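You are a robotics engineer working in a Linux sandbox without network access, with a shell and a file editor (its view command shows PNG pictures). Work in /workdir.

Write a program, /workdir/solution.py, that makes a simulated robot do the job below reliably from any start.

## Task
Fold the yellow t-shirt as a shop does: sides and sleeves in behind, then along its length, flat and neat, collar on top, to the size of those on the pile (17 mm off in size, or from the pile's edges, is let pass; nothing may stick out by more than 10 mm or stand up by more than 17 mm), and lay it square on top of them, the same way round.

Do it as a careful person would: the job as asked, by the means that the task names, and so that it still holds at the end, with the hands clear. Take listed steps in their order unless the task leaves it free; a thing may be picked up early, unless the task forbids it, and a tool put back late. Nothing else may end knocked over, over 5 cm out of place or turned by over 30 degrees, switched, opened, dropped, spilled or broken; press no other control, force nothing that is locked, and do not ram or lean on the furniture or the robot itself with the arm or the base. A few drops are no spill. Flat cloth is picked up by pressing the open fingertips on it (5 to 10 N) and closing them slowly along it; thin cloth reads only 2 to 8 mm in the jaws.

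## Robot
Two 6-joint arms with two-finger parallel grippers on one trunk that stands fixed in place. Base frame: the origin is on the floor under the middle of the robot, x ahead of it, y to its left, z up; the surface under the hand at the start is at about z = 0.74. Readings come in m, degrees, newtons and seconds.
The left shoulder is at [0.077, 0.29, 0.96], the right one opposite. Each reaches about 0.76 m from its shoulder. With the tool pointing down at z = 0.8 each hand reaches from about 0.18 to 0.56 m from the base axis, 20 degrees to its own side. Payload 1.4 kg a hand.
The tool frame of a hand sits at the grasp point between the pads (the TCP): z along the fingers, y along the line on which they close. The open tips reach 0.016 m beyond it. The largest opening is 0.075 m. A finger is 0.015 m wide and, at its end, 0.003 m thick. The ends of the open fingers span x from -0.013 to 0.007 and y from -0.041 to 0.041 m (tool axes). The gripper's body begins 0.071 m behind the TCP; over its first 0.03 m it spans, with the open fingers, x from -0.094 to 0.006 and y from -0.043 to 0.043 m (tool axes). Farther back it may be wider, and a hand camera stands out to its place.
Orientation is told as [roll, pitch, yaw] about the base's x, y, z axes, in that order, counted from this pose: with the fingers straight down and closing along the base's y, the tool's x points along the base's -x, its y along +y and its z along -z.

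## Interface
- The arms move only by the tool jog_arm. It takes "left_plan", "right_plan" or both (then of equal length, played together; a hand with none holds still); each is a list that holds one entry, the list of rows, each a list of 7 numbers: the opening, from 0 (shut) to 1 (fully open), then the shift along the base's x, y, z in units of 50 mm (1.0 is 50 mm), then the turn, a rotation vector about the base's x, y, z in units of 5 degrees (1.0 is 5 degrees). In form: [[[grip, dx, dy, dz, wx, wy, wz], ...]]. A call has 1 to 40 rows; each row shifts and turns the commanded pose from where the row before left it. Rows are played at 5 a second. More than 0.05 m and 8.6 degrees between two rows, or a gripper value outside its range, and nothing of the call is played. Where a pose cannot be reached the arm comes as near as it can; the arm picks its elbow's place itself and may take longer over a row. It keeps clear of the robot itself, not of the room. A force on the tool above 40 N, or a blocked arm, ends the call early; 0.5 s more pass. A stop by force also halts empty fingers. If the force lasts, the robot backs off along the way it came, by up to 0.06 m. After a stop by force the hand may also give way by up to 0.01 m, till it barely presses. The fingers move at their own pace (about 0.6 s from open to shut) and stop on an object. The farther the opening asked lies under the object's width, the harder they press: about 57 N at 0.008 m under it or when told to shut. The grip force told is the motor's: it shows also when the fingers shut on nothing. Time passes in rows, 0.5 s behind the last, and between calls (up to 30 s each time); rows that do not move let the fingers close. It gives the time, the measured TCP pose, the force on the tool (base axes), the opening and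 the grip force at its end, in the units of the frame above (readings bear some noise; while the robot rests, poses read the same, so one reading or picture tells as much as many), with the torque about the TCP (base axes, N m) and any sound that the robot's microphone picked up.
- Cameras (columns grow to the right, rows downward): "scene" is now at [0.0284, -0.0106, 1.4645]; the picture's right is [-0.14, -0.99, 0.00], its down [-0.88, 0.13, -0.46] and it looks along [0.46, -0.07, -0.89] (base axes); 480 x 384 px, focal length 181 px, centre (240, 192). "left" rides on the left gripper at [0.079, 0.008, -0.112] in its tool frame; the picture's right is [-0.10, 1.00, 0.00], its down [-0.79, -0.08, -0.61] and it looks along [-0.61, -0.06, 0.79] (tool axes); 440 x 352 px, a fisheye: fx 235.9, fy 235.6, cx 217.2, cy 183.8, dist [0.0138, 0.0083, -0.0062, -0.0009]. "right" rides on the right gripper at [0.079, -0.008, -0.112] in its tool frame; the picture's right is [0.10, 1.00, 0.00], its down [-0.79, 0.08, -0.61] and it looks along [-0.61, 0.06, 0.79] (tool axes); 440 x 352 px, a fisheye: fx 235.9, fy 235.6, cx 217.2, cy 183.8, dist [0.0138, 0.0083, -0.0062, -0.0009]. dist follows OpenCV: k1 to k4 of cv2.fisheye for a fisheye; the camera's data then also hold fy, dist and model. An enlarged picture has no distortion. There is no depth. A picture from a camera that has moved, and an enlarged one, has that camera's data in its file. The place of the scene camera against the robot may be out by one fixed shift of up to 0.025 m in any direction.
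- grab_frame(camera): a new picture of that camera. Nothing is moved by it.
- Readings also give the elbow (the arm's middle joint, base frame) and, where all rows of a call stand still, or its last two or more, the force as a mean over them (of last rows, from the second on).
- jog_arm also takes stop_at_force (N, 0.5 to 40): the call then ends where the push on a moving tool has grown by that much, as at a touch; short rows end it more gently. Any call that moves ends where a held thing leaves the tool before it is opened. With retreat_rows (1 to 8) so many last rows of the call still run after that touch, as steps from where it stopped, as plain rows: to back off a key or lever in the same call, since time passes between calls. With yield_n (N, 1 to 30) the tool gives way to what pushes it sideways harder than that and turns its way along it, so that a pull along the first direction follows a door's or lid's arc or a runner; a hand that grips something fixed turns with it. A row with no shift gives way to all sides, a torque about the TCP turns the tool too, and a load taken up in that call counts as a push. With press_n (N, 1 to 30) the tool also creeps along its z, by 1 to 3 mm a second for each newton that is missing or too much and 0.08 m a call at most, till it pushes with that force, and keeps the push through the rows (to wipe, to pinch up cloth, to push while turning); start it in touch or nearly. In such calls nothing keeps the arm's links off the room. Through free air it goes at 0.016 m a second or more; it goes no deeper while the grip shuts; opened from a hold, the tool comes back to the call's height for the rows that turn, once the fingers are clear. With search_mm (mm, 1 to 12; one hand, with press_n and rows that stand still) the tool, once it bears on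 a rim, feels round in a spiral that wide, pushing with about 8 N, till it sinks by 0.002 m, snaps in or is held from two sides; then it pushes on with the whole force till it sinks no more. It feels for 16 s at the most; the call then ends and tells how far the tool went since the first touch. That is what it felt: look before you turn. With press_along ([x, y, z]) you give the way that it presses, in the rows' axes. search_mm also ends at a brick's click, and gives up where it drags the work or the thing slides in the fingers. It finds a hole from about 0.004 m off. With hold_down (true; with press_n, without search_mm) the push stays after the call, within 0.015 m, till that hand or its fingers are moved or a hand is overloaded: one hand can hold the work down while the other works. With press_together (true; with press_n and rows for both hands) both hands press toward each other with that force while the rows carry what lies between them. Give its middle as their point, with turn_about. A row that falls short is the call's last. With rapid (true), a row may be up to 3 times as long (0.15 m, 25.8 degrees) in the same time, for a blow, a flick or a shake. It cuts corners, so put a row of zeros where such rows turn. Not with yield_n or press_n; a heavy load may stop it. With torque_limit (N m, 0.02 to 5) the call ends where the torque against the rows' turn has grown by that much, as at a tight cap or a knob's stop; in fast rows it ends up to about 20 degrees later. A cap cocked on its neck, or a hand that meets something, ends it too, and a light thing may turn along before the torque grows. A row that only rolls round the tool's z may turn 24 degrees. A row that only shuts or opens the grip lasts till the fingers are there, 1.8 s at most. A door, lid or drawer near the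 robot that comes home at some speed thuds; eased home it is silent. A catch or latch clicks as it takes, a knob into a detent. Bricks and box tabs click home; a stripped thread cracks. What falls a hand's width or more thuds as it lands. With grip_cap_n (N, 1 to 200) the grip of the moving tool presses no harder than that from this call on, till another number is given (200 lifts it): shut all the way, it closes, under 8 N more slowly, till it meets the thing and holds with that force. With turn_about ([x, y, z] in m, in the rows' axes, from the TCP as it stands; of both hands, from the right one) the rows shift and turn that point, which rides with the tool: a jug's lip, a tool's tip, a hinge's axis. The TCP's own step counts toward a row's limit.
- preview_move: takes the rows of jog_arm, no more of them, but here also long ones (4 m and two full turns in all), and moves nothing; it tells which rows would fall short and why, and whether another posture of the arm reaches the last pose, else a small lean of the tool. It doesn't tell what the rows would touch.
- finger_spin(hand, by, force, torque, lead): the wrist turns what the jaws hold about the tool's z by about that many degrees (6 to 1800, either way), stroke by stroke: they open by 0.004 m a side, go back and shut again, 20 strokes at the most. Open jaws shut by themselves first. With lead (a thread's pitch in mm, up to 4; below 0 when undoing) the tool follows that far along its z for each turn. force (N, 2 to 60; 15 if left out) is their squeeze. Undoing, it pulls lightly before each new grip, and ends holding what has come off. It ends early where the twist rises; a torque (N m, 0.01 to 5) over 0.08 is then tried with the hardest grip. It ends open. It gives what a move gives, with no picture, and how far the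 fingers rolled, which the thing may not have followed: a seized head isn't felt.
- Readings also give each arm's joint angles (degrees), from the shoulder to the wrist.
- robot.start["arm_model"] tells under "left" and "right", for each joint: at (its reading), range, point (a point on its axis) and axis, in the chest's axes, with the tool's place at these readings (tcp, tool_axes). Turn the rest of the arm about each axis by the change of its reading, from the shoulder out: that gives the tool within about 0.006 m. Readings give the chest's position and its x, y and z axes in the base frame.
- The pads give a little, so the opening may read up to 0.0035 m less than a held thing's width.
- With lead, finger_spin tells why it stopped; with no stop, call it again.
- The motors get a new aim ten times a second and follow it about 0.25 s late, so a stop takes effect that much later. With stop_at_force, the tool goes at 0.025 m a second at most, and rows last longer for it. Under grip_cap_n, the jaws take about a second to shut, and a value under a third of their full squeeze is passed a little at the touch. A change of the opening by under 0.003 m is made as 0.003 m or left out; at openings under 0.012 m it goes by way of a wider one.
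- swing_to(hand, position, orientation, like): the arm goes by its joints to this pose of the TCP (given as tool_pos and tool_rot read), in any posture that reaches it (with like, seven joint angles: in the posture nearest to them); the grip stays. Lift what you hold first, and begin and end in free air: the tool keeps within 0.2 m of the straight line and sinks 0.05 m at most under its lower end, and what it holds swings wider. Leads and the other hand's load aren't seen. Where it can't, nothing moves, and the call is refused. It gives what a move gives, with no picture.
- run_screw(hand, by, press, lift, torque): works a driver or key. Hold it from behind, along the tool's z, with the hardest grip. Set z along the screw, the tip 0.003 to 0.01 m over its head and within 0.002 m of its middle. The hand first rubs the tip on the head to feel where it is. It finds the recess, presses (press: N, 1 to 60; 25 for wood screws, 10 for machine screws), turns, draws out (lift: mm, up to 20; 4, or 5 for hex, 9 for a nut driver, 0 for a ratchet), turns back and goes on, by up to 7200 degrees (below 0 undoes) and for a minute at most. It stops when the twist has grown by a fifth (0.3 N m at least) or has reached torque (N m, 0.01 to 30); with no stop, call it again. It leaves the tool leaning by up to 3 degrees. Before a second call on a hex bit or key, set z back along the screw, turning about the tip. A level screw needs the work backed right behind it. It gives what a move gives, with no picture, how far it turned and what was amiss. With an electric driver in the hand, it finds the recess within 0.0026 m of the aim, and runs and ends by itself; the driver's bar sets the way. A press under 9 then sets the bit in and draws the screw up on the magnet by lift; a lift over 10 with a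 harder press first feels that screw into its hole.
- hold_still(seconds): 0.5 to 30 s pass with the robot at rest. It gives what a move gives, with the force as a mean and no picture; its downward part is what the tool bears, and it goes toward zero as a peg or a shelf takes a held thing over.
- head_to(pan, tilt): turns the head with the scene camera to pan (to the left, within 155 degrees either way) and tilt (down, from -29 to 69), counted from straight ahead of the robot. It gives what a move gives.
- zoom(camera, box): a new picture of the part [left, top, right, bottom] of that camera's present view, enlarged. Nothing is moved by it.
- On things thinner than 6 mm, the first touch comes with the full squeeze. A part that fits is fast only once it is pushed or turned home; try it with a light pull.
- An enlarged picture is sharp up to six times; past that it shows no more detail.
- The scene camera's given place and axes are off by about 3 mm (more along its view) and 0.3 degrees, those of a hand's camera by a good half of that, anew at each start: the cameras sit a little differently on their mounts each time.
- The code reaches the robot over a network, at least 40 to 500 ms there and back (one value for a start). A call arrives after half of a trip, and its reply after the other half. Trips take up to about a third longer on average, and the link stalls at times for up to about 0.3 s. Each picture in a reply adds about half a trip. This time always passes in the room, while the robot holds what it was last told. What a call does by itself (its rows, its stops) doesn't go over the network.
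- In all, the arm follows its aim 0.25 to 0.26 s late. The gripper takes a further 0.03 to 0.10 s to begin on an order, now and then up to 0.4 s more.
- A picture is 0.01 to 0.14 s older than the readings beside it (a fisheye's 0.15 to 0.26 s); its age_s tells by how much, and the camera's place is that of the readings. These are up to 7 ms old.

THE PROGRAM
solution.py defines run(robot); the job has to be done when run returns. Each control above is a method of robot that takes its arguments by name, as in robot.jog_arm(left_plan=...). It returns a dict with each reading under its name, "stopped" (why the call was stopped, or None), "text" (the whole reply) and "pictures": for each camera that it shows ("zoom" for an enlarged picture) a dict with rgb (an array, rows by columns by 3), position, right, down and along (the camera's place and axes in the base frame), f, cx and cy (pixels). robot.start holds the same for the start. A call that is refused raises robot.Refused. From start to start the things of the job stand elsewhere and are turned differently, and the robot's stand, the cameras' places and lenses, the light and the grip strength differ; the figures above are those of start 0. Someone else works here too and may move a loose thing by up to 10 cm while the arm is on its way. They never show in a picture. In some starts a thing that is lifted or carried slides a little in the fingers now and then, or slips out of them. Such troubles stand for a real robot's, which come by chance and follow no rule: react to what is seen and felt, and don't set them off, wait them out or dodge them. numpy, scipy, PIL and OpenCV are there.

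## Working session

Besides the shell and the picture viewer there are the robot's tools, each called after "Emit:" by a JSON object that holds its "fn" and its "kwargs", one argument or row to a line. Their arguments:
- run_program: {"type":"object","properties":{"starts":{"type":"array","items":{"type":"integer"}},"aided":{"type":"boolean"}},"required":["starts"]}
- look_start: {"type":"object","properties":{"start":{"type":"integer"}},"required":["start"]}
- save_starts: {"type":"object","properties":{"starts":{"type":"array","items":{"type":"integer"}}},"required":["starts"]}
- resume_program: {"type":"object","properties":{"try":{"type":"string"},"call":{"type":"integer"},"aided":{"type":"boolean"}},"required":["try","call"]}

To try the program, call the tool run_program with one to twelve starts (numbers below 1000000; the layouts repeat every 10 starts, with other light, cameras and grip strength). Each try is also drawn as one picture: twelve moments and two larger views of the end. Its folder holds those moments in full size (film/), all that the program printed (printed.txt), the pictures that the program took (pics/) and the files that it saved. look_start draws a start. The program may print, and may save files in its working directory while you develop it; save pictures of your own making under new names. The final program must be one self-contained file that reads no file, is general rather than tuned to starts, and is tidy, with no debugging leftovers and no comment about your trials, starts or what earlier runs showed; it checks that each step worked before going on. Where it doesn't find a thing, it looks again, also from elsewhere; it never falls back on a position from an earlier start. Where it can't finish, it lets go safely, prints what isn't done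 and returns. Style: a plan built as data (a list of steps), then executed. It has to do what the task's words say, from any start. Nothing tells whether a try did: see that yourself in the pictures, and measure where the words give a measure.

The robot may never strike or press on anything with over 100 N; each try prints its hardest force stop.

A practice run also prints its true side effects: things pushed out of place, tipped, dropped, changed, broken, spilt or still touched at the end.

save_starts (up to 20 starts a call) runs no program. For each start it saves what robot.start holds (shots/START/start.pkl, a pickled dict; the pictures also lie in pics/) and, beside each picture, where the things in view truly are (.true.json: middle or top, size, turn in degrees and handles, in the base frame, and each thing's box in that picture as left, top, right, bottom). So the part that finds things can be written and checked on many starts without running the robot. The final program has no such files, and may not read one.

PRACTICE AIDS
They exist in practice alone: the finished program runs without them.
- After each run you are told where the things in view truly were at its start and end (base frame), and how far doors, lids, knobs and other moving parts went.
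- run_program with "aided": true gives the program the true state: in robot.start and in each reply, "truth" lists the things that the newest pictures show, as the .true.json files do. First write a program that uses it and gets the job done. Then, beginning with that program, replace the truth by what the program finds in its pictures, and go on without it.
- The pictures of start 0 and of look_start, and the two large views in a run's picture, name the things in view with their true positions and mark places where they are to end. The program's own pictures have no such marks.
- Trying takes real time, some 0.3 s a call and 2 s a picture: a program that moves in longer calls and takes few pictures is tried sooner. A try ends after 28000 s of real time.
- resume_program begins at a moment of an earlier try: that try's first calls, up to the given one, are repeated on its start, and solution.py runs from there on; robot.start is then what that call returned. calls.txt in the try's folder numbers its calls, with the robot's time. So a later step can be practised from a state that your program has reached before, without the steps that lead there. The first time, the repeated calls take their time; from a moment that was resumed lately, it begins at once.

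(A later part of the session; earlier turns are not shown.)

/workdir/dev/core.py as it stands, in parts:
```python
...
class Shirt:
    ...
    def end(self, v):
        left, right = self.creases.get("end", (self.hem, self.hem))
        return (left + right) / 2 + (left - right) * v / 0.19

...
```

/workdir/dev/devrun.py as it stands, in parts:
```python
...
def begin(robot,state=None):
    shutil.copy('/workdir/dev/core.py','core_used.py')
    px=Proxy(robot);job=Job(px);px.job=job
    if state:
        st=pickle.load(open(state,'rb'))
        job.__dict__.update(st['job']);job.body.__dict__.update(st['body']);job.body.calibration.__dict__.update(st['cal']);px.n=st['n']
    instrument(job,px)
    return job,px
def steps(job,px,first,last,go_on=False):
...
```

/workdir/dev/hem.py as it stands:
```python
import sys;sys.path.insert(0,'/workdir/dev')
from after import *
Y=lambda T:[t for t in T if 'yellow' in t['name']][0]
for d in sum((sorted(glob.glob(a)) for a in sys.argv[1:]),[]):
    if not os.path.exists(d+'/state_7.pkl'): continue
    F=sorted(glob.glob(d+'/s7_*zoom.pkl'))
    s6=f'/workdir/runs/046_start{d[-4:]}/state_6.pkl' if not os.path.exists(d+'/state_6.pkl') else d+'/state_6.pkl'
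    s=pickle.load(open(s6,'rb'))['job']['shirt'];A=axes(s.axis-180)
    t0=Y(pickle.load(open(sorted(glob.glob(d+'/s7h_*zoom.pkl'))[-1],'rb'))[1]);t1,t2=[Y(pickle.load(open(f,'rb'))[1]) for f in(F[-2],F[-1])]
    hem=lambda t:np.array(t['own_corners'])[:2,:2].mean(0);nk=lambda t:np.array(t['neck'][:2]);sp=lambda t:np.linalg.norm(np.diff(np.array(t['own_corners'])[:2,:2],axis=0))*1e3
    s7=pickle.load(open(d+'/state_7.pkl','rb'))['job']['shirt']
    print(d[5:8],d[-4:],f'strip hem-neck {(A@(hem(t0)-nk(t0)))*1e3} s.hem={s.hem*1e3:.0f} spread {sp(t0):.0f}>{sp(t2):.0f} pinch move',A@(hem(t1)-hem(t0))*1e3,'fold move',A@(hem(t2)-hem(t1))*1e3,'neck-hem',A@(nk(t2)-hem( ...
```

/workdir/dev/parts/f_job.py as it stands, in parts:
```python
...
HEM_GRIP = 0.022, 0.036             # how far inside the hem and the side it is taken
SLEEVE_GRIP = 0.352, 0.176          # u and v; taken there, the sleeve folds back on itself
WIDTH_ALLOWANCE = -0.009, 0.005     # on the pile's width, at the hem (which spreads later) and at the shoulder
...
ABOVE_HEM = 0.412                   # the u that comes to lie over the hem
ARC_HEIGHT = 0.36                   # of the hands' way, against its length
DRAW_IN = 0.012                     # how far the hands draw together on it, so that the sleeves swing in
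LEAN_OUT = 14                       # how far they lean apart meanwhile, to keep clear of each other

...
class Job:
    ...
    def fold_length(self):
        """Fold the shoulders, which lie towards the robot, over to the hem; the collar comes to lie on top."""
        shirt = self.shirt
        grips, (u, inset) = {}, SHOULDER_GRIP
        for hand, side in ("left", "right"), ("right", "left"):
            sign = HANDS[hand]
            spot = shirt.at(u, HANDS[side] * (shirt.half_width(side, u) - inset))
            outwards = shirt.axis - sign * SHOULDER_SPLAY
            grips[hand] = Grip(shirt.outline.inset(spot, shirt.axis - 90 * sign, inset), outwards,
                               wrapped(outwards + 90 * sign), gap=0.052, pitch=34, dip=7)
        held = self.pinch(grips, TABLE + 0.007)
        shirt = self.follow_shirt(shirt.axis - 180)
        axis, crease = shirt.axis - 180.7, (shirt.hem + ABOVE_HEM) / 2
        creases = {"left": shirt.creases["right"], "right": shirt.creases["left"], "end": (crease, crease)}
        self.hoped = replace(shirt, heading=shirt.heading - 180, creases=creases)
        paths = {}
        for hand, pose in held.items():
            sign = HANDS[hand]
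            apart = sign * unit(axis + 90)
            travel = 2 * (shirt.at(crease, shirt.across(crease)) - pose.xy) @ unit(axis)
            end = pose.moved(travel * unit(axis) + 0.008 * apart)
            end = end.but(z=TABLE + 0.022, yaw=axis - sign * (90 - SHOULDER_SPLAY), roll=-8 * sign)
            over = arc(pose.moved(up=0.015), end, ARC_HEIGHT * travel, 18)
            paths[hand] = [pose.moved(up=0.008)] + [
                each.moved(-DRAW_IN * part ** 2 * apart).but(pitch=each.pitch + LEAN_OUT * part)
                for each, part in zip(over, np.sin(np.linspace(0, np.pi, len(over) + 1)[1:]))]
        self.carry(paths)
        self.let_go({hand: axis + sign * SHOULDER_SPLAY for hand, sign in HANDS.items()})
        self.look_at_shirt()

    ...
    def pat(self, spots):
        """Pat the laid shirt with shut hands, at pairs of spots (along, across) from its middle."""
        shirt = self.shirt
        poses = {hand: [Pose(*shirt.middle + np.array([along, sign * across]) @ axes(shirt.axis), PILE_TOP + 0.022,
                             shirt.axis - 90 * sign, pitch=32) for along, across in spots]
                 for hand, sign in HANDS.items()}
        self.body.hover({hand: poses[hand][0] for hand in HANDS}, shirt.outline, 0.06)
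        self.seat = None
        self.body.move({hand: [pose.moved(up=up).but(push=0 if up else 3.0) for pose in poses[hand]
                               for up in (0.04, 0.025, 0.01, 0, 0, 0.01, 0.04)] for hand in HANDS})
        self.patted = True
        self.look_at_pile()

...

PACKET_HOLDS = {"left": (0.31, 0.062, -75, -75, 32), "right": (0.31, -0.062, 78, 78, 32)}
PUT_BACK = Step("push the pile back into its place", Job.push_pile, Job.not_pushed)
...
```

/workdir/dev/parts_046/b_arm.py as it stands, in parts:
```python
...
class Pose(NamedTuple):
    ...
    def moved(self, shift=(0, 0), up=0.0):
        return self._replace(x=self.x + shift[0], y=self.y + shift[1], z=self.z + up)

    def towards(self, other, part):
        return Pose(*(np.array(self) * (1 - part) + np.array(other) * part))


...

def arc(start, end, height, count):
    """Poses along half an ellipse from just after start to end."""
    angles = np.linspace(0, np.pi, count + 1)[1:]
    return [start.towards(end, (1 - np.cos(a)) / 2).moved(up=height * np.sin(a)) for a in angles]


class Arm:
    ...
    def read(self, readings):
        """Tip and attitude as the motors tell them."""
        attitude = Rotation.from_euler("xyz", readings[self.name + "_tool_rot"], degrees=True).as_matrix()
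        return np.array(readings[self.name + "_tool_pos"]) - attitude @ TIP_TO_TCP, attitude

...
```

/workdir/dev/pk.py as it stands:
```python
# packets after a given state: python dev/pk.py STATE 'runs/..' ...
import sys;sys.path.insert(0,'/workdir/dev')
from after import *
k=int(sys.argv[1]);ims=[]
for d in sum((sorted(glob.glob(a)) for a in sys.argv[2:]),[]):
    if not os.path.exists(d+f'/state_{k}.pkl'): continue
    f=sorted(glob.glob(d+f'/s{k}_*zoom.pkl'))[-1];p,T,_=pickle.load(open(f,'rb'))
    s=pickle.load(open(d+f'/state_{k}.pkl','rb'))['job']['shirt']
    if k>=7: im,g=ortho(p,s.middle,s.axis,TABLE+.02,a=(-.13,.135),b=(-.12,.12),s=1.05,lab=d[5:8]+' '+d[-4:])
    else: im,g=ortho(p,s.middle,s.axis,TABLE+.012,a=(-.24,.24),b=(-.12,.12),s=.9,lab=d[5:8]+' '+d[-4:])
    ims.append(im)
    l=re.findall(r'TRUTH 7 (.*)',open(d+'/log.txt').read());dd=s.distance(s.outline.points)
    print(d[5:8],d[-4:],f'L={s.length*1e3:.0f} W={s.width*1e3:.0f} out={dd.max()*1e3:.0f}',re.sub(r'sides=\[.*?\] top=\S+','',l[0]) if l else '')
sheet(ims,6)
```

View /workdir/dev/m.png

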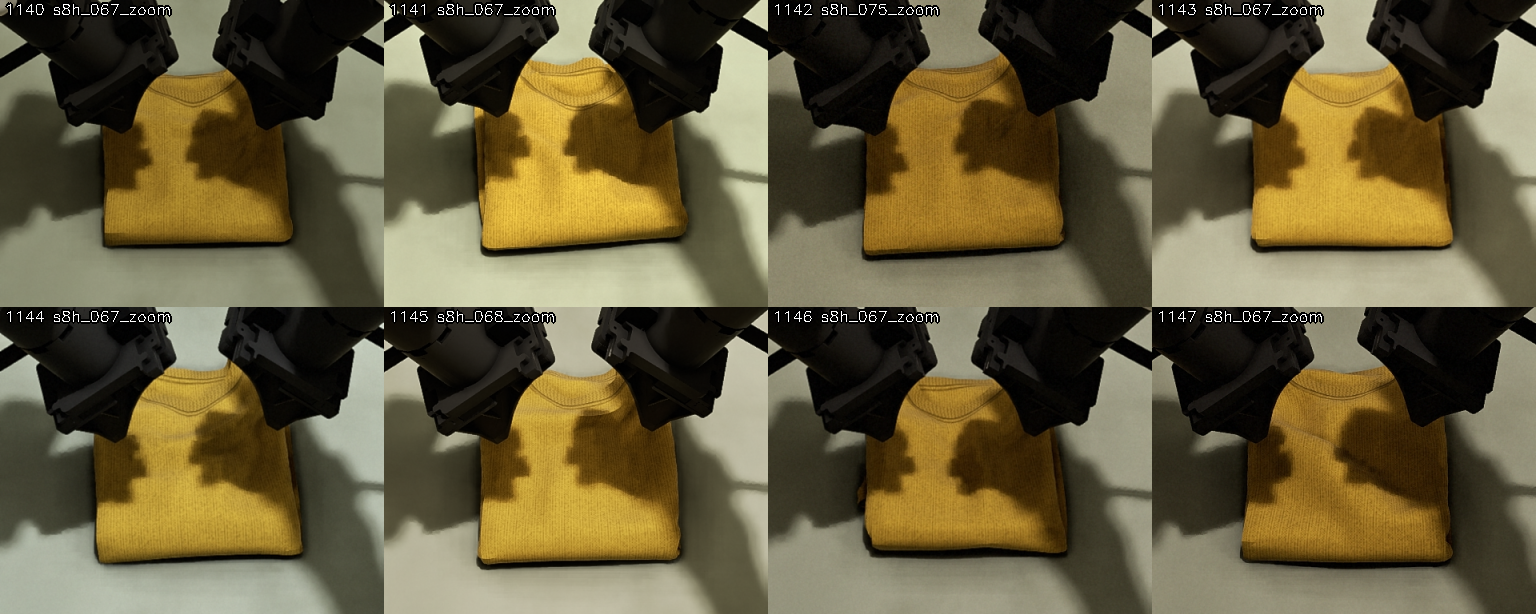

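```bash
cd /workdir; python - <<'EOF'
p='dev/parts/f_job.py';s=open(p).read()
def rep(a,b):
    global s
    assert s.count(a)==1,a
    s=s.replace(a,b)
rep('{"left": (0.31, 0.062, -75, -75, 32), "right": (0.31, -0.062, 78, 78, 32)}','{"left": (0.305, 0.065, -82, -82, 33), "right": (0.305, -0.065, 84, 84, 32)}')
rep("shirt.axis - 90 * sign, pitch=32) for along","shirt.axis - 90 * sign, pitch=36) for along")
rep("SLEEVE_GRIP = 0.352, 0.176 ","SLEEVE_GRIP = 0.349, 0.186 ")
rep("ARC_HEIGHT = 0.36 ","ARC_HEIGHT = 0.34 ")
rep("DRAW_IN = 0.012 ","DRAW_IN = 0.017 ")
rep("LEAN_OUT = 14 ","LEAN_OUT = 16 ")
rep("ARC_HEIGHT * travel, 18)","ARC_HEIGHT * travel, 22, skew=0.25)")
open(p,'w').write(s)
p='dev/parts/b_arm.py';s=open(p).read()
rep('''def arc(start, end, height, count):
    """Poses along half an ellipse from just after start to end."""
    angles = np.linspace(0, np.pi, count + 1)[1:]
    return [start.towards(end, (1 - np.cos(a)) / 2).moved(up=height * np.sin(a)) for a in angles]
''','''def arc(start, end, height, count, skew=0.0):
    """Poses along half an ellipse from just after start to end; skew lowers its first half and raises its second."""
    return [start.towards(end, (1 - np.cos(a)) / 2).moved(up=height * np.sin(a) * (1 - skew * np.cos(a)))
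            for a in np.linspace(0, np.pi, count + 1)[1:]]
''')
open(p,'w').write(s)
EOF
python dev/dry.py 'range(10)' | tail -14
cat > solution.py <<'EOF'
import sys; sys.path.insert(0,'/workdir/dev')
from devrun import *
def run(robot):
    job,px=begin(robot)
    steps(job,px,0,14,go_on=True)
EOF
```

```text
turn the shirt across the table : rplate=27#5 llean=-30#0 rlean=-23#0
smooth the shirt : rpile=35#1 llean=-15#4 rlean=-24#4
fold the near side in : 
draw the shirt nearer : 
fold the far side in : llean=-4#4
turn the collar towards the robot : lJ6=9#0 rtable=30#0 rlean=-39#0
fold the shoulders over to the hem : lplate=24#0 ltable=22#0 rplate=24#0 rpile=13#3 rtable=26#0 llean=-20#1 rlean=-18#1
make room for the pile : ltable=25#0 rpile=17#1 rtable=17#0 hands=30#0 llean=-19#0 rlean=-25#0
push the pile in front of the shirt : rpile=10#9 rJ4=12#1 rlean=-11#6
line the shirt up with the pile : ltable=24#8 rtable=14#0 llean=-19#8 rlean=-27#0
pull the shirt onto the pile : lplate=18#2 lpile=20#0 rpile=15#5 rtable=35#5 rlean=-7#5
pat the shirt flat : 
push the pile back into its place : rpile=24#5 rJ6=6#9 rlean=-11#7
time 244.1
```

Emit:
{"fn": "run_program", "kwargs": {
  "starts": [1180,1181,1182,1183,1184,1185,1186,1187,1188,1189,1191,1196],
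  "aided": true
}}

```text
start 1180: the program ran to its end; ended at 265 s after 129 calls; force stops 0; side effects: none; picture: runs/055_start1180/film.png
truly, at the start (base frame, m): yellow t-shirt middle [0.549, -0.022, 0.742], its own corners (two of the hem, then the upper outer ends) [[0.32, -0.191, 0.742], [0.316, 0.142, 0.742], [0.661, 0.232, 0.743], [0.667, -0.273, 0.743]], the middle of its top edge [0.752, -0.019, 0.742], 100% lying open; folded green t-shirt middle [0.484, -0.418, 0.78], turned -74.0 degrees; folded blue t-shirt middle [0.493, -0.406, 0.759], turned -76.0 degrees; linen board middle [0.488, -0.412, 0.744], turned -75.0 degrees
truly, at the end (base frame, m): yellow t-shirt middle [0.472, -0.413, 0.802], its own corners (two of the hem, then the upper outer ends) [[0.56, -0.358, 0.801], [0.561, -0.388, 0.799], [0.49, -0.39, 0.811], [0.479, -0.398, 0.797]], the middle of its top edge [0.573, -0.38, 0.799], 27% lying open; folded green t-shirt middle [0.475, -0.412, 0.78], turned -70.0 degrees; folded blue t-shirt middle [0.489, -0.401, 0.759], turned -73.0 degrees; linen board middle [0.486, -0.408, 0.744], turned -71.0 degrees

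start 1181: the program ran to its end; ended at 311 s after 153 calls; force stops 0; side effects: none; picture: runs/055_start1181/film.png
truly, at the start (base frame, m): yellow t-shirt middle [0.525, 0.045, 0.742], its own corners (two of the hem, then the upper outer ends) [[0.255, -0.048, 0.742], [0.35, 0.271, 0.742], [0.707, 0.255, 0.743], [0.563, -0.229, 0.743]], the middle of its top edge [0.719, -0.012, 0.742], 100% lying open; folded green t-shirt middle [0.436, -0.368, 0.78], turned -77.0 degrees; folded blue t-shirt middle [0.447, -0.356, 0.759], turned -79.0 degrees; linen board middle [0.44, -0.363, 0.744], turned -78.0 degrees
truly, at the end (base frame, m): yellow t-shirt middle [0.443, -0.364, 0.803], its own corners (two of the hem, then the upper outer ends) [[0.535, -0.315, 0.801], [0.544, -0.353, 0.8], [0.462, -0.384, 0.8], [0.428, -0.299, 0.801]], the middle of its top edge [0.543, -0.34, 0.8], 27% lying open; folded green t-shirt middle [0.45, -0.364, 0.78], turned -77.0 degrees; folded blue t-shirt middle [0.463, -0.351, 0.759], turned -80.0 degrees; linen board middle [0.457, -0.357, 0.744], turned -77.0 degrees

start 1182: the program ran to its end; ended at 261 s after 127 calls; force stops 0; side effects: none; picture: runs/055_start1182/film.png
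truly, at the start (base frame, m): yellow t-shirt middle [0.525, 0.061, 0.742], its own corners (two of the hem, then the upper outer ends) [[0.25, -0.014, 0.742], [0.366, 0.298, 0.742], [0.721, 0.257, 0.743], [0.544, -0.216, 0.743]], the middle of its top edge [0.715, -0.01, 0.742], 100% lying open; folded green t-shirt middle [0.503, -0.437, 0.78], turned -70.0 degrees; folded blue t-shirt middle [0.511, -0.427, 0.759], turned -73.0 degrees; linen board middle [0.506, -0.431, 0.744], turned -71.0 degrees
truly, at the end (base frame, m): yellow t-shirt middle [0.501, -0.432, 0.803], its own corners (two of the hem, then the upper outer ends) [[0.585, -0.374, 0.801], [0.598, -0.409, 0.801], [0.504, -0.452, 0.797], [0.474, -0.375, 0.799]], the middle of its top edge [0.598, -0.387, 0.8], 26% lying open; folded green t-shirt middle [0.516, -0.428, 0.78], turned -67.0 degrees; folded blue t-shirt middle [0.526, -0.419, 0.759], turned -70.0 degrees; linen board middle [0.522, -0.421, 0.744], turned -69.0 degrees

start 1183: the program ran to its end; ended at 243 s after 127 calls; force stops 0; side effects: none; picture: runs/055_start1183/film.png
truly, at the start (base frame, m): yellow t-shirt middle [0.497, 0.123, 0.742], its own corners (two of the hem, then the upper outer ends) [[0.274, -0.055, 0.742], [0.257, 0.278, 0.742], [0.599, 0.381, 0.743], [0.625, -0.123, 0.743]], the middle of its top edge [0.7, 0.134, 0.742], 100% lying open; folded green t-shirt middle [0.45, -0.359, 0.78], turned -103.0 degrees; folded blue t-shirt middle [0.46, -0.36, 0.759], turned -105.0 degrees; linen board middle [0.456, -0.356, 0.744], turned -104.0 degrees
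truly, at the end (base frame, m): yellow t-shirt middle [0.45, -0.351, 0.803], its own corners (two of the hem, then the upper outer ends) [[0.543, -0.346, 0.801], [0.539, -0.378, 0.801], [0.431, -0.367, 0.8], [0.497, -0.304, 0.799]], the middle of its top edge [0.555, -0.376, 0.794], 26% lying open; folded green t-shirt middle [0.447, -0.35, 0.78], turned -99.0 degrees; folded blue t-shirt middle [0.465, -0.353, 0.759], turned -102.0 degrees; linen board middle [0.464, -0.345, 0.744], turned -100.0 degrees

start 1184: the program ran to its end; ended at 232 s after 127 calls; force stops 0; side effects: none; picture: runs/055_start1184/film.png
truly, at the start (base frame, m): yellow t-shirt middle [0.497, 0.01, 0.742], its own corners (two of the hem, then the upper outer ends) [[0.29, -0.186, 0.742], [0.245, 0.144, 0.742], [0.577, 0.275, 0.743], [0.645, -0.225, 0.743]], the middle of its top edge [0.698, 0.037, 0.742], 100% lying open; folded green t-shirt middle [0.469, -0.4, 0.78], turned -98.0 degrees; folded blue t-shirt middle [0.479, -0.404, 0.759], turned -100.0 degrees; linen board middle [0.475, -0.396, 0.744], turned -99.0 degrees
truly, at the end (base frame, m): yellow t-shirt middle [0.468, -0.386, 0.803], its own corners (two of the hem, then the upper outer ends) [[0.562, -0.39, 0.801], [0.553, -0.412, 0.8], [0.468, -0.398, 0.799], [0.507, -0.343, 0.8]], the middle of its top edge [0.572, -0.403, 0.793], 26% lying open; folded green t-shirt middle [0.476, -0.389, 0.78], turned -99.0 degrees; folded blue t-shirt middle [0.489, -0.393, 0.759], turned -101.0 degrees; linen board middle [0.485, -0.386, 0.744], turned -100.0 degrees

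start 1185: the program ran to its end; ended at 258 s after 143 calls; force stops 0; side effects: none; picture: runs/055_start1185/film.png
truly, at the start (base frame, m): yellow t-shirt middle [0.465, 0.051, 0.742], its own corners (two of the hem, then the upper outer ends) [[0.186, -0.008, 0.742], [0.32, 0.296, 0.742], [0.671, 0.235, 0.743], [0.468, -0.227, 0.743]], the middle of its top edge [0.65, -0.031, 0.742], 100% lying open; folded green t-shirt middle [0.433, -0.383, 0.78], turned -89.0 degrees; folded blue t-shirt middle [0.443, -0.379, 0.759], turned -91.0 degrees; linen board middle [0.438, -0.378, 0.744], turned -90.0 degrees
truly, at the end (base frame, m): yellow t-shirt middle [0.436, -0.378, 0.803], its own corners (two of the hem, then the upper outer ends) [[0.531, -0.36, 0.801], [0.528, -0.389, 0.801], [0.448, -0.386, 0.796], [0.453, -0.312, 0.799]], the middle of its top edge [0.542, -0.373, 0.794], 26% lying open; folded green t-shirt middle [0.435, -0.38, 0.78], turned -88.0 degrees; folded blue t-shirt middle [0.454, -0.374, 0.759], turned -90.0 degrees; linen board middle [0.45, -0.374, 0.744], turned -89.0 degrees

start 1186: the program ran to its end; ended at 284 s after 159 calls; force stops 0; side effects: none; picture: runs/055_start1186/film.png
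truly, at the start (base frame, m): yellow t-shirt middle [0.473, 0.041, 0.742], its own corners (two of the hem, then the upper outer ends) [[0.267, -0.157, 0.742], [0.22, 0.173, 0.742], [0.551, 0.307, 0.743], [0.622, -0.193, 0.743]], the middle of its top edge [0.674, 0.069, 0.742], 100% lying open; folded green t-shirt middle [0.513, -0.392, 0.78], turned -93.0 degrees; folded blue t-shirt middle [0.523, -0.392, 0.759], turned -96.0 degrees; linen board middle [0.518, -0.388, 0.744], turned -94.0 degrees
truly, at the end (base frame, m): yellow t-shirt middle [0.515, -0.372, 0.803], its own corners (two of the hem, then the upper outer ends) [[0.615, -0.34, 0.801], [0.622, -0.38, 0.802], [0.513, -0.385, 0.796], [0.521, -0.322, 0.799]], the middle of its top edge [0.619, -0.363, 0.799], 26% lying open; folded green t-shirt middle [0.516, -0.369, 0.78], turned -84.0 degrees; folded blue t-shirt middle [0.536, -0.362, 0.759], turned -87.0 degrees; linen board middle [0.53, -0.36, 0.744], turned -88.0 degrees
While trying to pull the shirt onto the pile: a move ended early (out of reach).

start 1187: the program ran to its end; ended at 323 s after 159 calls; force stops 0; side effects: none; picture: runs/055_start1187/film.png
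truly, at the start (base frame, m): yellow t-shirt middle [0.481, 0.055, 0.742], its own corners (two of the hem, then the upper outer ends) [[0.239, -0.095, 0.742], [0.262, 0.237, 0.742], [0.613, 0.298, 0.743], [0.578, -0.205, 0.743]], the middle of its top edge [0.683, 0.041, 0.742], 100% lying open; folded green t-shirt middle [0.473, -0.439, 0.78], turned -120.0 degrees; folded blue t-shirt middle [0.482, -0.436, 0.759], turned -122.0 degrees; linen board middle [0.48, -0.438, 0.744], turned -121.0 degrees
truly, at the end (base frame, m): yellow t-shirt middle [0.471, -0.426, 0.803], its own corners (two of the hem, then the upper outer ends) [[0.559, -0.455, 0.802], [0.555, -0.484, 0.8], [0.481, -0.422, 0.798], [0.5, -0.369, 0.8]], the middle of its top edge [0.564, -0.48, 0.798], 27% lying open; folded green t-shirt middle [0.477, -0.432, 0.78], turned -116.0 degrees; folded blue t-shirt middle [0.491, -0.431, 0.759], turned -118.0 degrees; linen board middle [0.488, -0.436, 0.744], turned -116.0 degrees

start 1188: the program ran to its end; ended at 311 s after 144 calls; force stops 0; side effects: none; picture: runs/055_start1188/film.png
truly, at the start (base frame, m): yellow t-shirt middle [0.513, 0.041, 0.742], its own corners (two of the hem, then the upper outer ends) [[0.239, -0.039, 0.742], [0.35, 0.275, 0.742], [0.705, 0.24, 0.743], [0.537, -0.235, 0.743]], the middle of its top edge [0.704, -0.027, 0.742], 100% lying open; folded green t-shirt middle [0.412, -0.434, 0.78], turned -89.0 degrees; folded blue t-shirt middle [0.422, -0.43, 0.759], turned -92.0 degrees; linen board middle [0.417, -0.429, 0.744], turned -91.0 degrees
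truly, at the end (base frame, m): yellow t-shirt middle [0.42, -0.425, 0.803], its own corners (two of the hem, then the upper outer ends) [[0.512, -0.404, 0.801], [0.509, -0.444, 0.8], [0.45, -0.441, 0.796], [0.424, -0.393, 0.8]], the middle of its top edge [0.53, -0.412, 0.793], 26% lying open; folded green t-shirt middle [0.422, -0.428, 0.78], turned -89.0 degrees; folded blue t-shirt middle [0.442, -0.424, 0.759], turned -91.0 degrees; linen board middle [0.438, -0.423, 0.744], turned -90.0 degrees

start 1189: the program ran to its end; ended at 376 s after 194 calls; force stops 0; side effects: shirt board was pushed out of place; picture: runs/055_start1189/film.png
truly, at the start (base frame, m): yellow t-shirt middle [0.549, 0.052, 0.742], its own corners (two of the hem, then the upper outer ends) [[0.401, -0.193, 0.742], [0.27, 0.113, 0.742], [0.555, 0.329, 0.743], [0.753, -0.135, 0.743]], the middle of its top edge [0.735, 0.132, 0.742], 100% lying open; folded green t-shirt middle [0.514, -0.449, 0.78], turned -63.0 degrees; folded blue t-shirt middle [0.52, -0.444, 0.759], turned -65.0 degrees; linen board middle [0.516, -0.442, 0.744], turned -64.0 degrees
truly, at the end (base frame, m): yellow t-shirt middle [0.505, -0.387, 0.802], its own corners (two of the hem, then the upper outer ends) [[0.602, -0.364, 0.8], [0.606, -0.404, 0.8], [0.537, -0.382, 0.795], [0.515, -0.337, 0.799]], the middle of its top edge [0.613, -0.382, 0.798], 26% lying open; folded green t-shirt middle [0.506, -0.383, 0.78], turned -86.0 degrees; folded blue t-shirt middle [0.526, -0.376, 0.759], turned -88.0 degrees; linen board middle [0.522, -0.382, 0.744], turned -86.0 degrees
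FAULT 13 the pile does not stand where it should

start 1191: the program ran to its end; ended at 316 s after 151 calls; force stops 0; side effects: none; picture: runs/055_start1191/film.png
truly, at the start (base frame, m): yellow t-shirt middle [0.525, 0.045, 0.742], its own corners (two of the hem, then the upper outer ends) [[0.255, -0.048, 0.742], [0.351, 0.271, 0.742], [0.707, 0.254, 0.743], [0.563, -0.229, 0.743]], the middle of its top edge [0.719, -0.013, 0.742], 100% lying open; folded green t-shirt middle [0.436, -0.369, 0.78], turned -77.0 degrees; folded blue t-shirt middle [0.446, -0.356, 0.759], turned -79.0 degrees; linen board middle [0.44, -0.363, 0.744], turned -78.0 degrees
truly, at the end (base frame, m): yellow t-shirt middle [0.446, -0.375, 0.802], its own corners (two of the hem, then the upper outer ends) [[0.536, -0.336, 0.804], [0.551, -0.375, 0.8], [0.491, -0.361, 0.797], [0.448, -0.327, 0.799]], the middle of its top edge [0.546, -0.349, 0.804], 27% lying open; folded green t-shirt middle [0.459, -0.374, 0.78], turned -76.0 degrees; folded blue t-shirt middle [0.469, -0.362, 0.759], turned -79.0 degrees; linen board middle [0.463, -0.368, 0.744], turned -77.0 degrees

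start 1196: the program ran to its end; ended at 261 s after 144 calls; force stops 0; side effects: none; picture: runs/055_start1196/film.png
truly, at the start (base frame, m): yellow t-shirt middle [0.473, 0.041, 0.742], its own corners (two of the hem, then the upper outer ends) [[0.267, -0.157, 0.742], [0.22, 0.173, 0.742], [0.551, 0.307, 0.743], [0.622, -0.193, 0.743]], the middle of its top edge [0.674, 0.069, 0.742], 100% lying open; folded green t-shirt middle [0.513, -0.392, 0.78], turned -93.0 degrees; folded blue t-shirt middle [0.523, -0.392, 0.759], turned -96.0 degrees; linen board middle [0.518, -0.388, 0.744], turned -94.0 degrees
truly, at the end (base frame, m): yellow t-shirt middle [0.514, -0.367, 0.802], its own corners (two of the hem, then the upper outer ends) [[0.623, -0.338, 0.801], [0.623, -0.374, 0.802], [0.54, -0.355, 0.811], [0.515, -0.361, 0.795]], the middle of its top edge [0.613, -0.366, 0.801], 27% lying open; folded green t-shirt middle [0.525, -0.37, 0.78], turned -88.0 degrees; folded blue t-shirt middle [0.535, -0.368, 0.759], turned -91.0 degrees; linen board middle [0.53, -0.368, 0.744], turned -90.0 degrees
```

```bash
cd /workdir; grep -E "STOP|PRINT|IGNORED|FAULT" runs/055*/log.txt | cut -c1-200; python dev/hem.py 'runs/055*' | cut -c1-9,45-150; python dev/pk.py 7 'runs/055*' | cut -c1-140; cp dev/m.png dev/m2.png; python dev/after.py laid 'runs/055*'; grep -h "TRUTH 13" runs/055*/log.txt | sed 's/.*green=/green=/' | cut -c1-200
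```

```text
runs/055_start1186/log.txt:PRINT While trying to pull the shirt onto the pile: a move ended early (out of reach).
runs/055_start1189/log.txt:FAULT the pile does not stand where it should
055 1180 spread 20>22 pinch move [-14.   1.] fold move [1. 1.] neck-hem [ 16. -10.] neck vs hem before [17. -9.] L=
055 1181 spread 34>35 pinch move [-9.  0.] fold move [13. -1.] neck-hem [11. -2.] neck vs hem before [24. -2.] L=21
055 1182 spread 34>35 pinch move [-13.  -2.] fold move [7. 1.] neck-hem [14. -1.] neck vs hem before [21.  0.] L=21
055 1183 spread 26>26 pinch move [-11.   3.] fold move [8. 4.] neck-hem [ 23. -14.] neck vs hem before [31. -9.] L=
055 1184 spread 21>23 pinch move [-10.   1.] fold move [ 0. -0.] neck-hem [24. -5.] neck vs hem before [25. -5.] L=
055 1185 spread 22>25 pinch move [-12.  -0.] fold move [ 2. -1.] neck-hem [15. -2.] neck vs hem before [17. -3.] L=
055 1186 spread 32>36 pinch move [-15.   1.] fold move [ 4. -0.] neck-hem [ 9. -2.] neck vs hem before [13. -3.] L=
055 1187 spread 21>25 pinch move [-12.  -1.] fold move [10. -2.] neck-hem [13.  4.] neck vs hem before [23.  2.] L=
055 1188 spread 33>36 pinch move [-11.  -1.] fold move [ 1. -2.] neck-hem [23. 12.] neck vs hem before [24. 10.] L=
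055 1189 spread 33>37 pinch move [-11.   1.] fold move [2. 0.] neck-hem [16. -2.] neck vs hem before [17. -2.] L=22
055 1191 spread 46>39 pinch move [-12.  -2.] fold move [10.  1.] neck-hem [13. 10.] neck vs hem before [23. 11.] L=
055 1196 spread 22>31 pinch move [-18.   0.] fold move [10.  2.] neck-hem [ 1. -4.] neck vs hem before [10. -1.] L=
055 1180 L=216 W=176 out=17 hemspread=22 neck-hem lateral=2 along=19  cuffs=[[22.6, 13.8], [5.6, 14.9]] neck=[104.5  -3. ] hem=[88.1  7.2] t
055 1181 L=218 W=180 out=15 hemspread=35 neck-hem lateral=1 along=11  cuffs=[[4.0, -23.1], [0.0, 67.5]] neck=[104.2   1.1] hem=[93.3  3.5] t
055 1182 L=219 W=175 out=10 hemspread=35 neck-hem lateral=1 along=14  cuffs=[[-13.8, -16.0], [-7.8, 65.8]] neck=[105.9   2.6] hem=[91.4  3.6
055 1183 L=221 W=176 out=14 hemspread=26 neck-hem lateral=9 along=25  cuffs=[[-26.5, -12.3], [32.4, 53.8]] neck=[103.5  -7. ] hem=[80.5  5.9
055 1184 L=224 W=177 out=10 hemspread=23 neck-hem lateral=-2 along=25  cuffs=[[-7.9, -8.9], [24.5, 50.8]] neck=[104.7  -4.2] hem=[80.6  1.6]
055 1185 L=220 W=174 out=12 hemspread=25 neck-hem lateral=0 along=15  cuffs=[[1.1, -6.4], [12.6, 64.8]] neck=[97.8 -4.5] hem=[83.1 -1.4] top
055 1186 L=220 W=177 out=11 hemspread=36 neck-hem lateral=3 along=9  cuffs=[[-10.7, -10.1], [7.8, 49.5]] neck=[106.2  -5.7] hem=[96.9 -2.8] 
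055 1187 L=217 W=172 out=19 hemspread=25 neck-hem lateral=-0 along=13  cuffs=[[0.9, 4.3], [-3.6, 62.2]] neck=[100.   -0.1] hem=[87.6 -4.4] t
055 1188 L=222 W=174 out=12 hemspread=36 neck-hem lateral=-17 along=20  cuffs=[[20.0, -19.1], [1.0, 31.7]] neck=[107.1   6.5] hem=[83.6 -5.1
055 1189 L=224 W=176 out=8 hemspread=37 neck-hem lateral=1 along=16  cuffs=[[27.6, 4.6], [11.5, 46.8]] neck=[105.9  -8.7] hem=[90.  -6.2] to
055 1191 L=217 W=177 out=9 hemspread=39 neck-hem lateral=-8 along=14  cuffs=[[43.5, -4.4], [6.9, 48.9]] neck=[103.5   4.1] hem=[91.  -5.8] t
055 1196 L=220 W=179 out=9 hemspread=31 neck-hem lateral=4 along=1  cuffs=[[21.7, 12.7], [-8.5, 9.2]] neck=[100.3   2.7] hem=[99.4  6.2] top
055 1180 edges n/f/r/l [ 1. -9. -4. -0.] LW [214. 186.] seat [-4. -0. -1.] before LW [230. 181. 219.] at [308.  12.   0.]
055 1181 edges n/f/r/l [ 2. -8. -8.  9.] LW [212. 198.] seat [-1. -1.  1.] before LW [222. 189. 219.] at [295.   7.  -3.]
055 1182 edges n/f/r/l [ -4. -16.  -1.   3.] LW [209. 186.] seat [-8.  0.  1.] before LW [220. 183. 219.] at [315.   2.  -4.]
055 1183 edges n/f/r/l [ 5. -5. -4. -4.] LW [213. 182.] seat [-2. -3. -1.] before LW [225. 181. 217.] at [307.  11.  -2.]
055 1184 edges n/f/r/l [ -2. -10.  -1.   5.] LW [214. 188.] seat [-5. -0.  0.] before LW [229. 185. 220.] at [302.   9.  -0.]
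055 1185 edges n/f/r/l [  3. -11.  -2.   4.] LW [209. 187.] seat [-4. -2.  1.] before LW [224. 183. 220.] at [305.   8.   1.]
055 1186 edges n/f/r/l [ 4. -4. -4.  1.] LW [214. 188.] seat [-0. -3.  1.] before LW [229. 185. 223.] at [308.   3.  -1.]
055 1187 edges n/f/r/l [ -1. -10.  -3.   0.] LW [213. 184.] seat [-6. -2. -1.] before LW [230. 185. 221.] at [306.   8.  -3.]
055 1188 edges n/f/r/l [-2. -6. -0.  3.] LW [214. 182.] seat [-2. -1.  2.] before LW [227. 180. 223.] at [299.   3.  -2.]
055 1189 edges n/f/r/l [ 0. -5. -4.  2.] LW [217. 188.] seat [-2. -3.  1.] before LW [229. 184. 222.] at [298.   4.  -2.]
055 1191 edges n/f/r/l [-1. -6. -3.  6.] LW [216. 191.] seat [-4. -1.  2.] before LW [226. 186. 217.] at [306.   6.  -4.]
055 1196 edges n/f/r/l [  2. -11.  -5.   5.] LW [211. 192.] seat [ 0.  1. -1.] before LW [227. 185. 223.] at [301.  -6.   1.]
[  0.6  -8.4  -3.4   2.7 212.9 187.5  -3.2  -1.2   0.6 226.5 183.8 220.2 304.3   5.5  -1.5]
[2.5 3.3 2.  3.2 2.5 4.4 2.4 1.3 1.1 3.1 2.5 2.  5.3 4.7 1.5]
green=[ 475. -412.] h=20 blue=[17, 6] yellow=[-3, 0] box=[[-102, 82], [-103, -83], [92, -95], [99, 92]] hem=[[98, 22], [89, -7]] neck=[103, -3] top=0.825
green=[ 450. -364.] h=13 blue=[16, 10] yellow=[-7, 2] box=[[-112, 77], [-104, -87], [90, -97], [92, 97]] hem=[[94, 29], [94, -10]] neck=[96, 2] top=0.823
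green=[ 516. -428.] h=23 blue=[13, 4] yellow=[-15, 2] box=[[-117, 77], [-110, -87], [91, -86], [75, 101]] hem=[[85, 23], [83, -15]] neck=[92, 6] top=0.824
green=[ 447. -350.] h=-9 blue=[18, 0] yellow=[3, -1] box=[[-97, -85], [107, -84], [103, 79], [-96, 76]] hem=[[94, 19], [95, -13]] neck=[111, -9] top=0.823
green=[ 476. -389.] h=-9 blue=[13, -2] yellow=[-8, 2] box=[[-108, -83], [95, -89], [85, 100], [-109, 83]] hem=[[85, 12], [80, -11]] neck=[97, 1] top=0.821
green=[ 435. -380.] h=2 blue=[19, 5] yellow=[1, 2] box=[[-101, 79], [-100, -86], [105, -86], [94, 101]] hem=[[97, 17], [93, -12]] neck=[107, 3] top=0.821
green=[ 516. -369.] h=6 blue=[21, 5] yellow=[-1, -3] box=[[-96, 79], [-97, -91], [109, -90], [102, 87]] hem=[[101, 18], [104, -22]] neck=[103, -5] top=0.824
green=[ 477. -432.] h=-26 blue=[12, 7] yellow=[-8, 3] box=[[-106, -86], [93, -93], [88, 93], [-107, 79]] hem=[[84, 15], [93, -13]] neck=[99, -5] top=0.825
green=[ 422. -428.] h=1 blue=[20, 4] yellow=[-2, 3] box=[[-108, 78], [-90, -96], [110, -73], [93, 96]] hem=[[90, 22], [87, -18]] neck=[108, 14] top=0.822
green=[ 459. -374.] h=14 blue=[13, 9] yellow=[-13, 2] box=[[-114, 77], [-98, -93], [98, -77], [82, 97]] hem=[[84, 18], [89, -23]] neck=[90, 3] top=0.822
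green=[ 525. -370.] h=2 blue=[10, 2] yellow=[-11, 3] box=[[-107, 83], [-96, -89], [102, -77], [98, 97]] hem=[[99, 29], [98, -7]] neck=[88, 1] top=0.827
```

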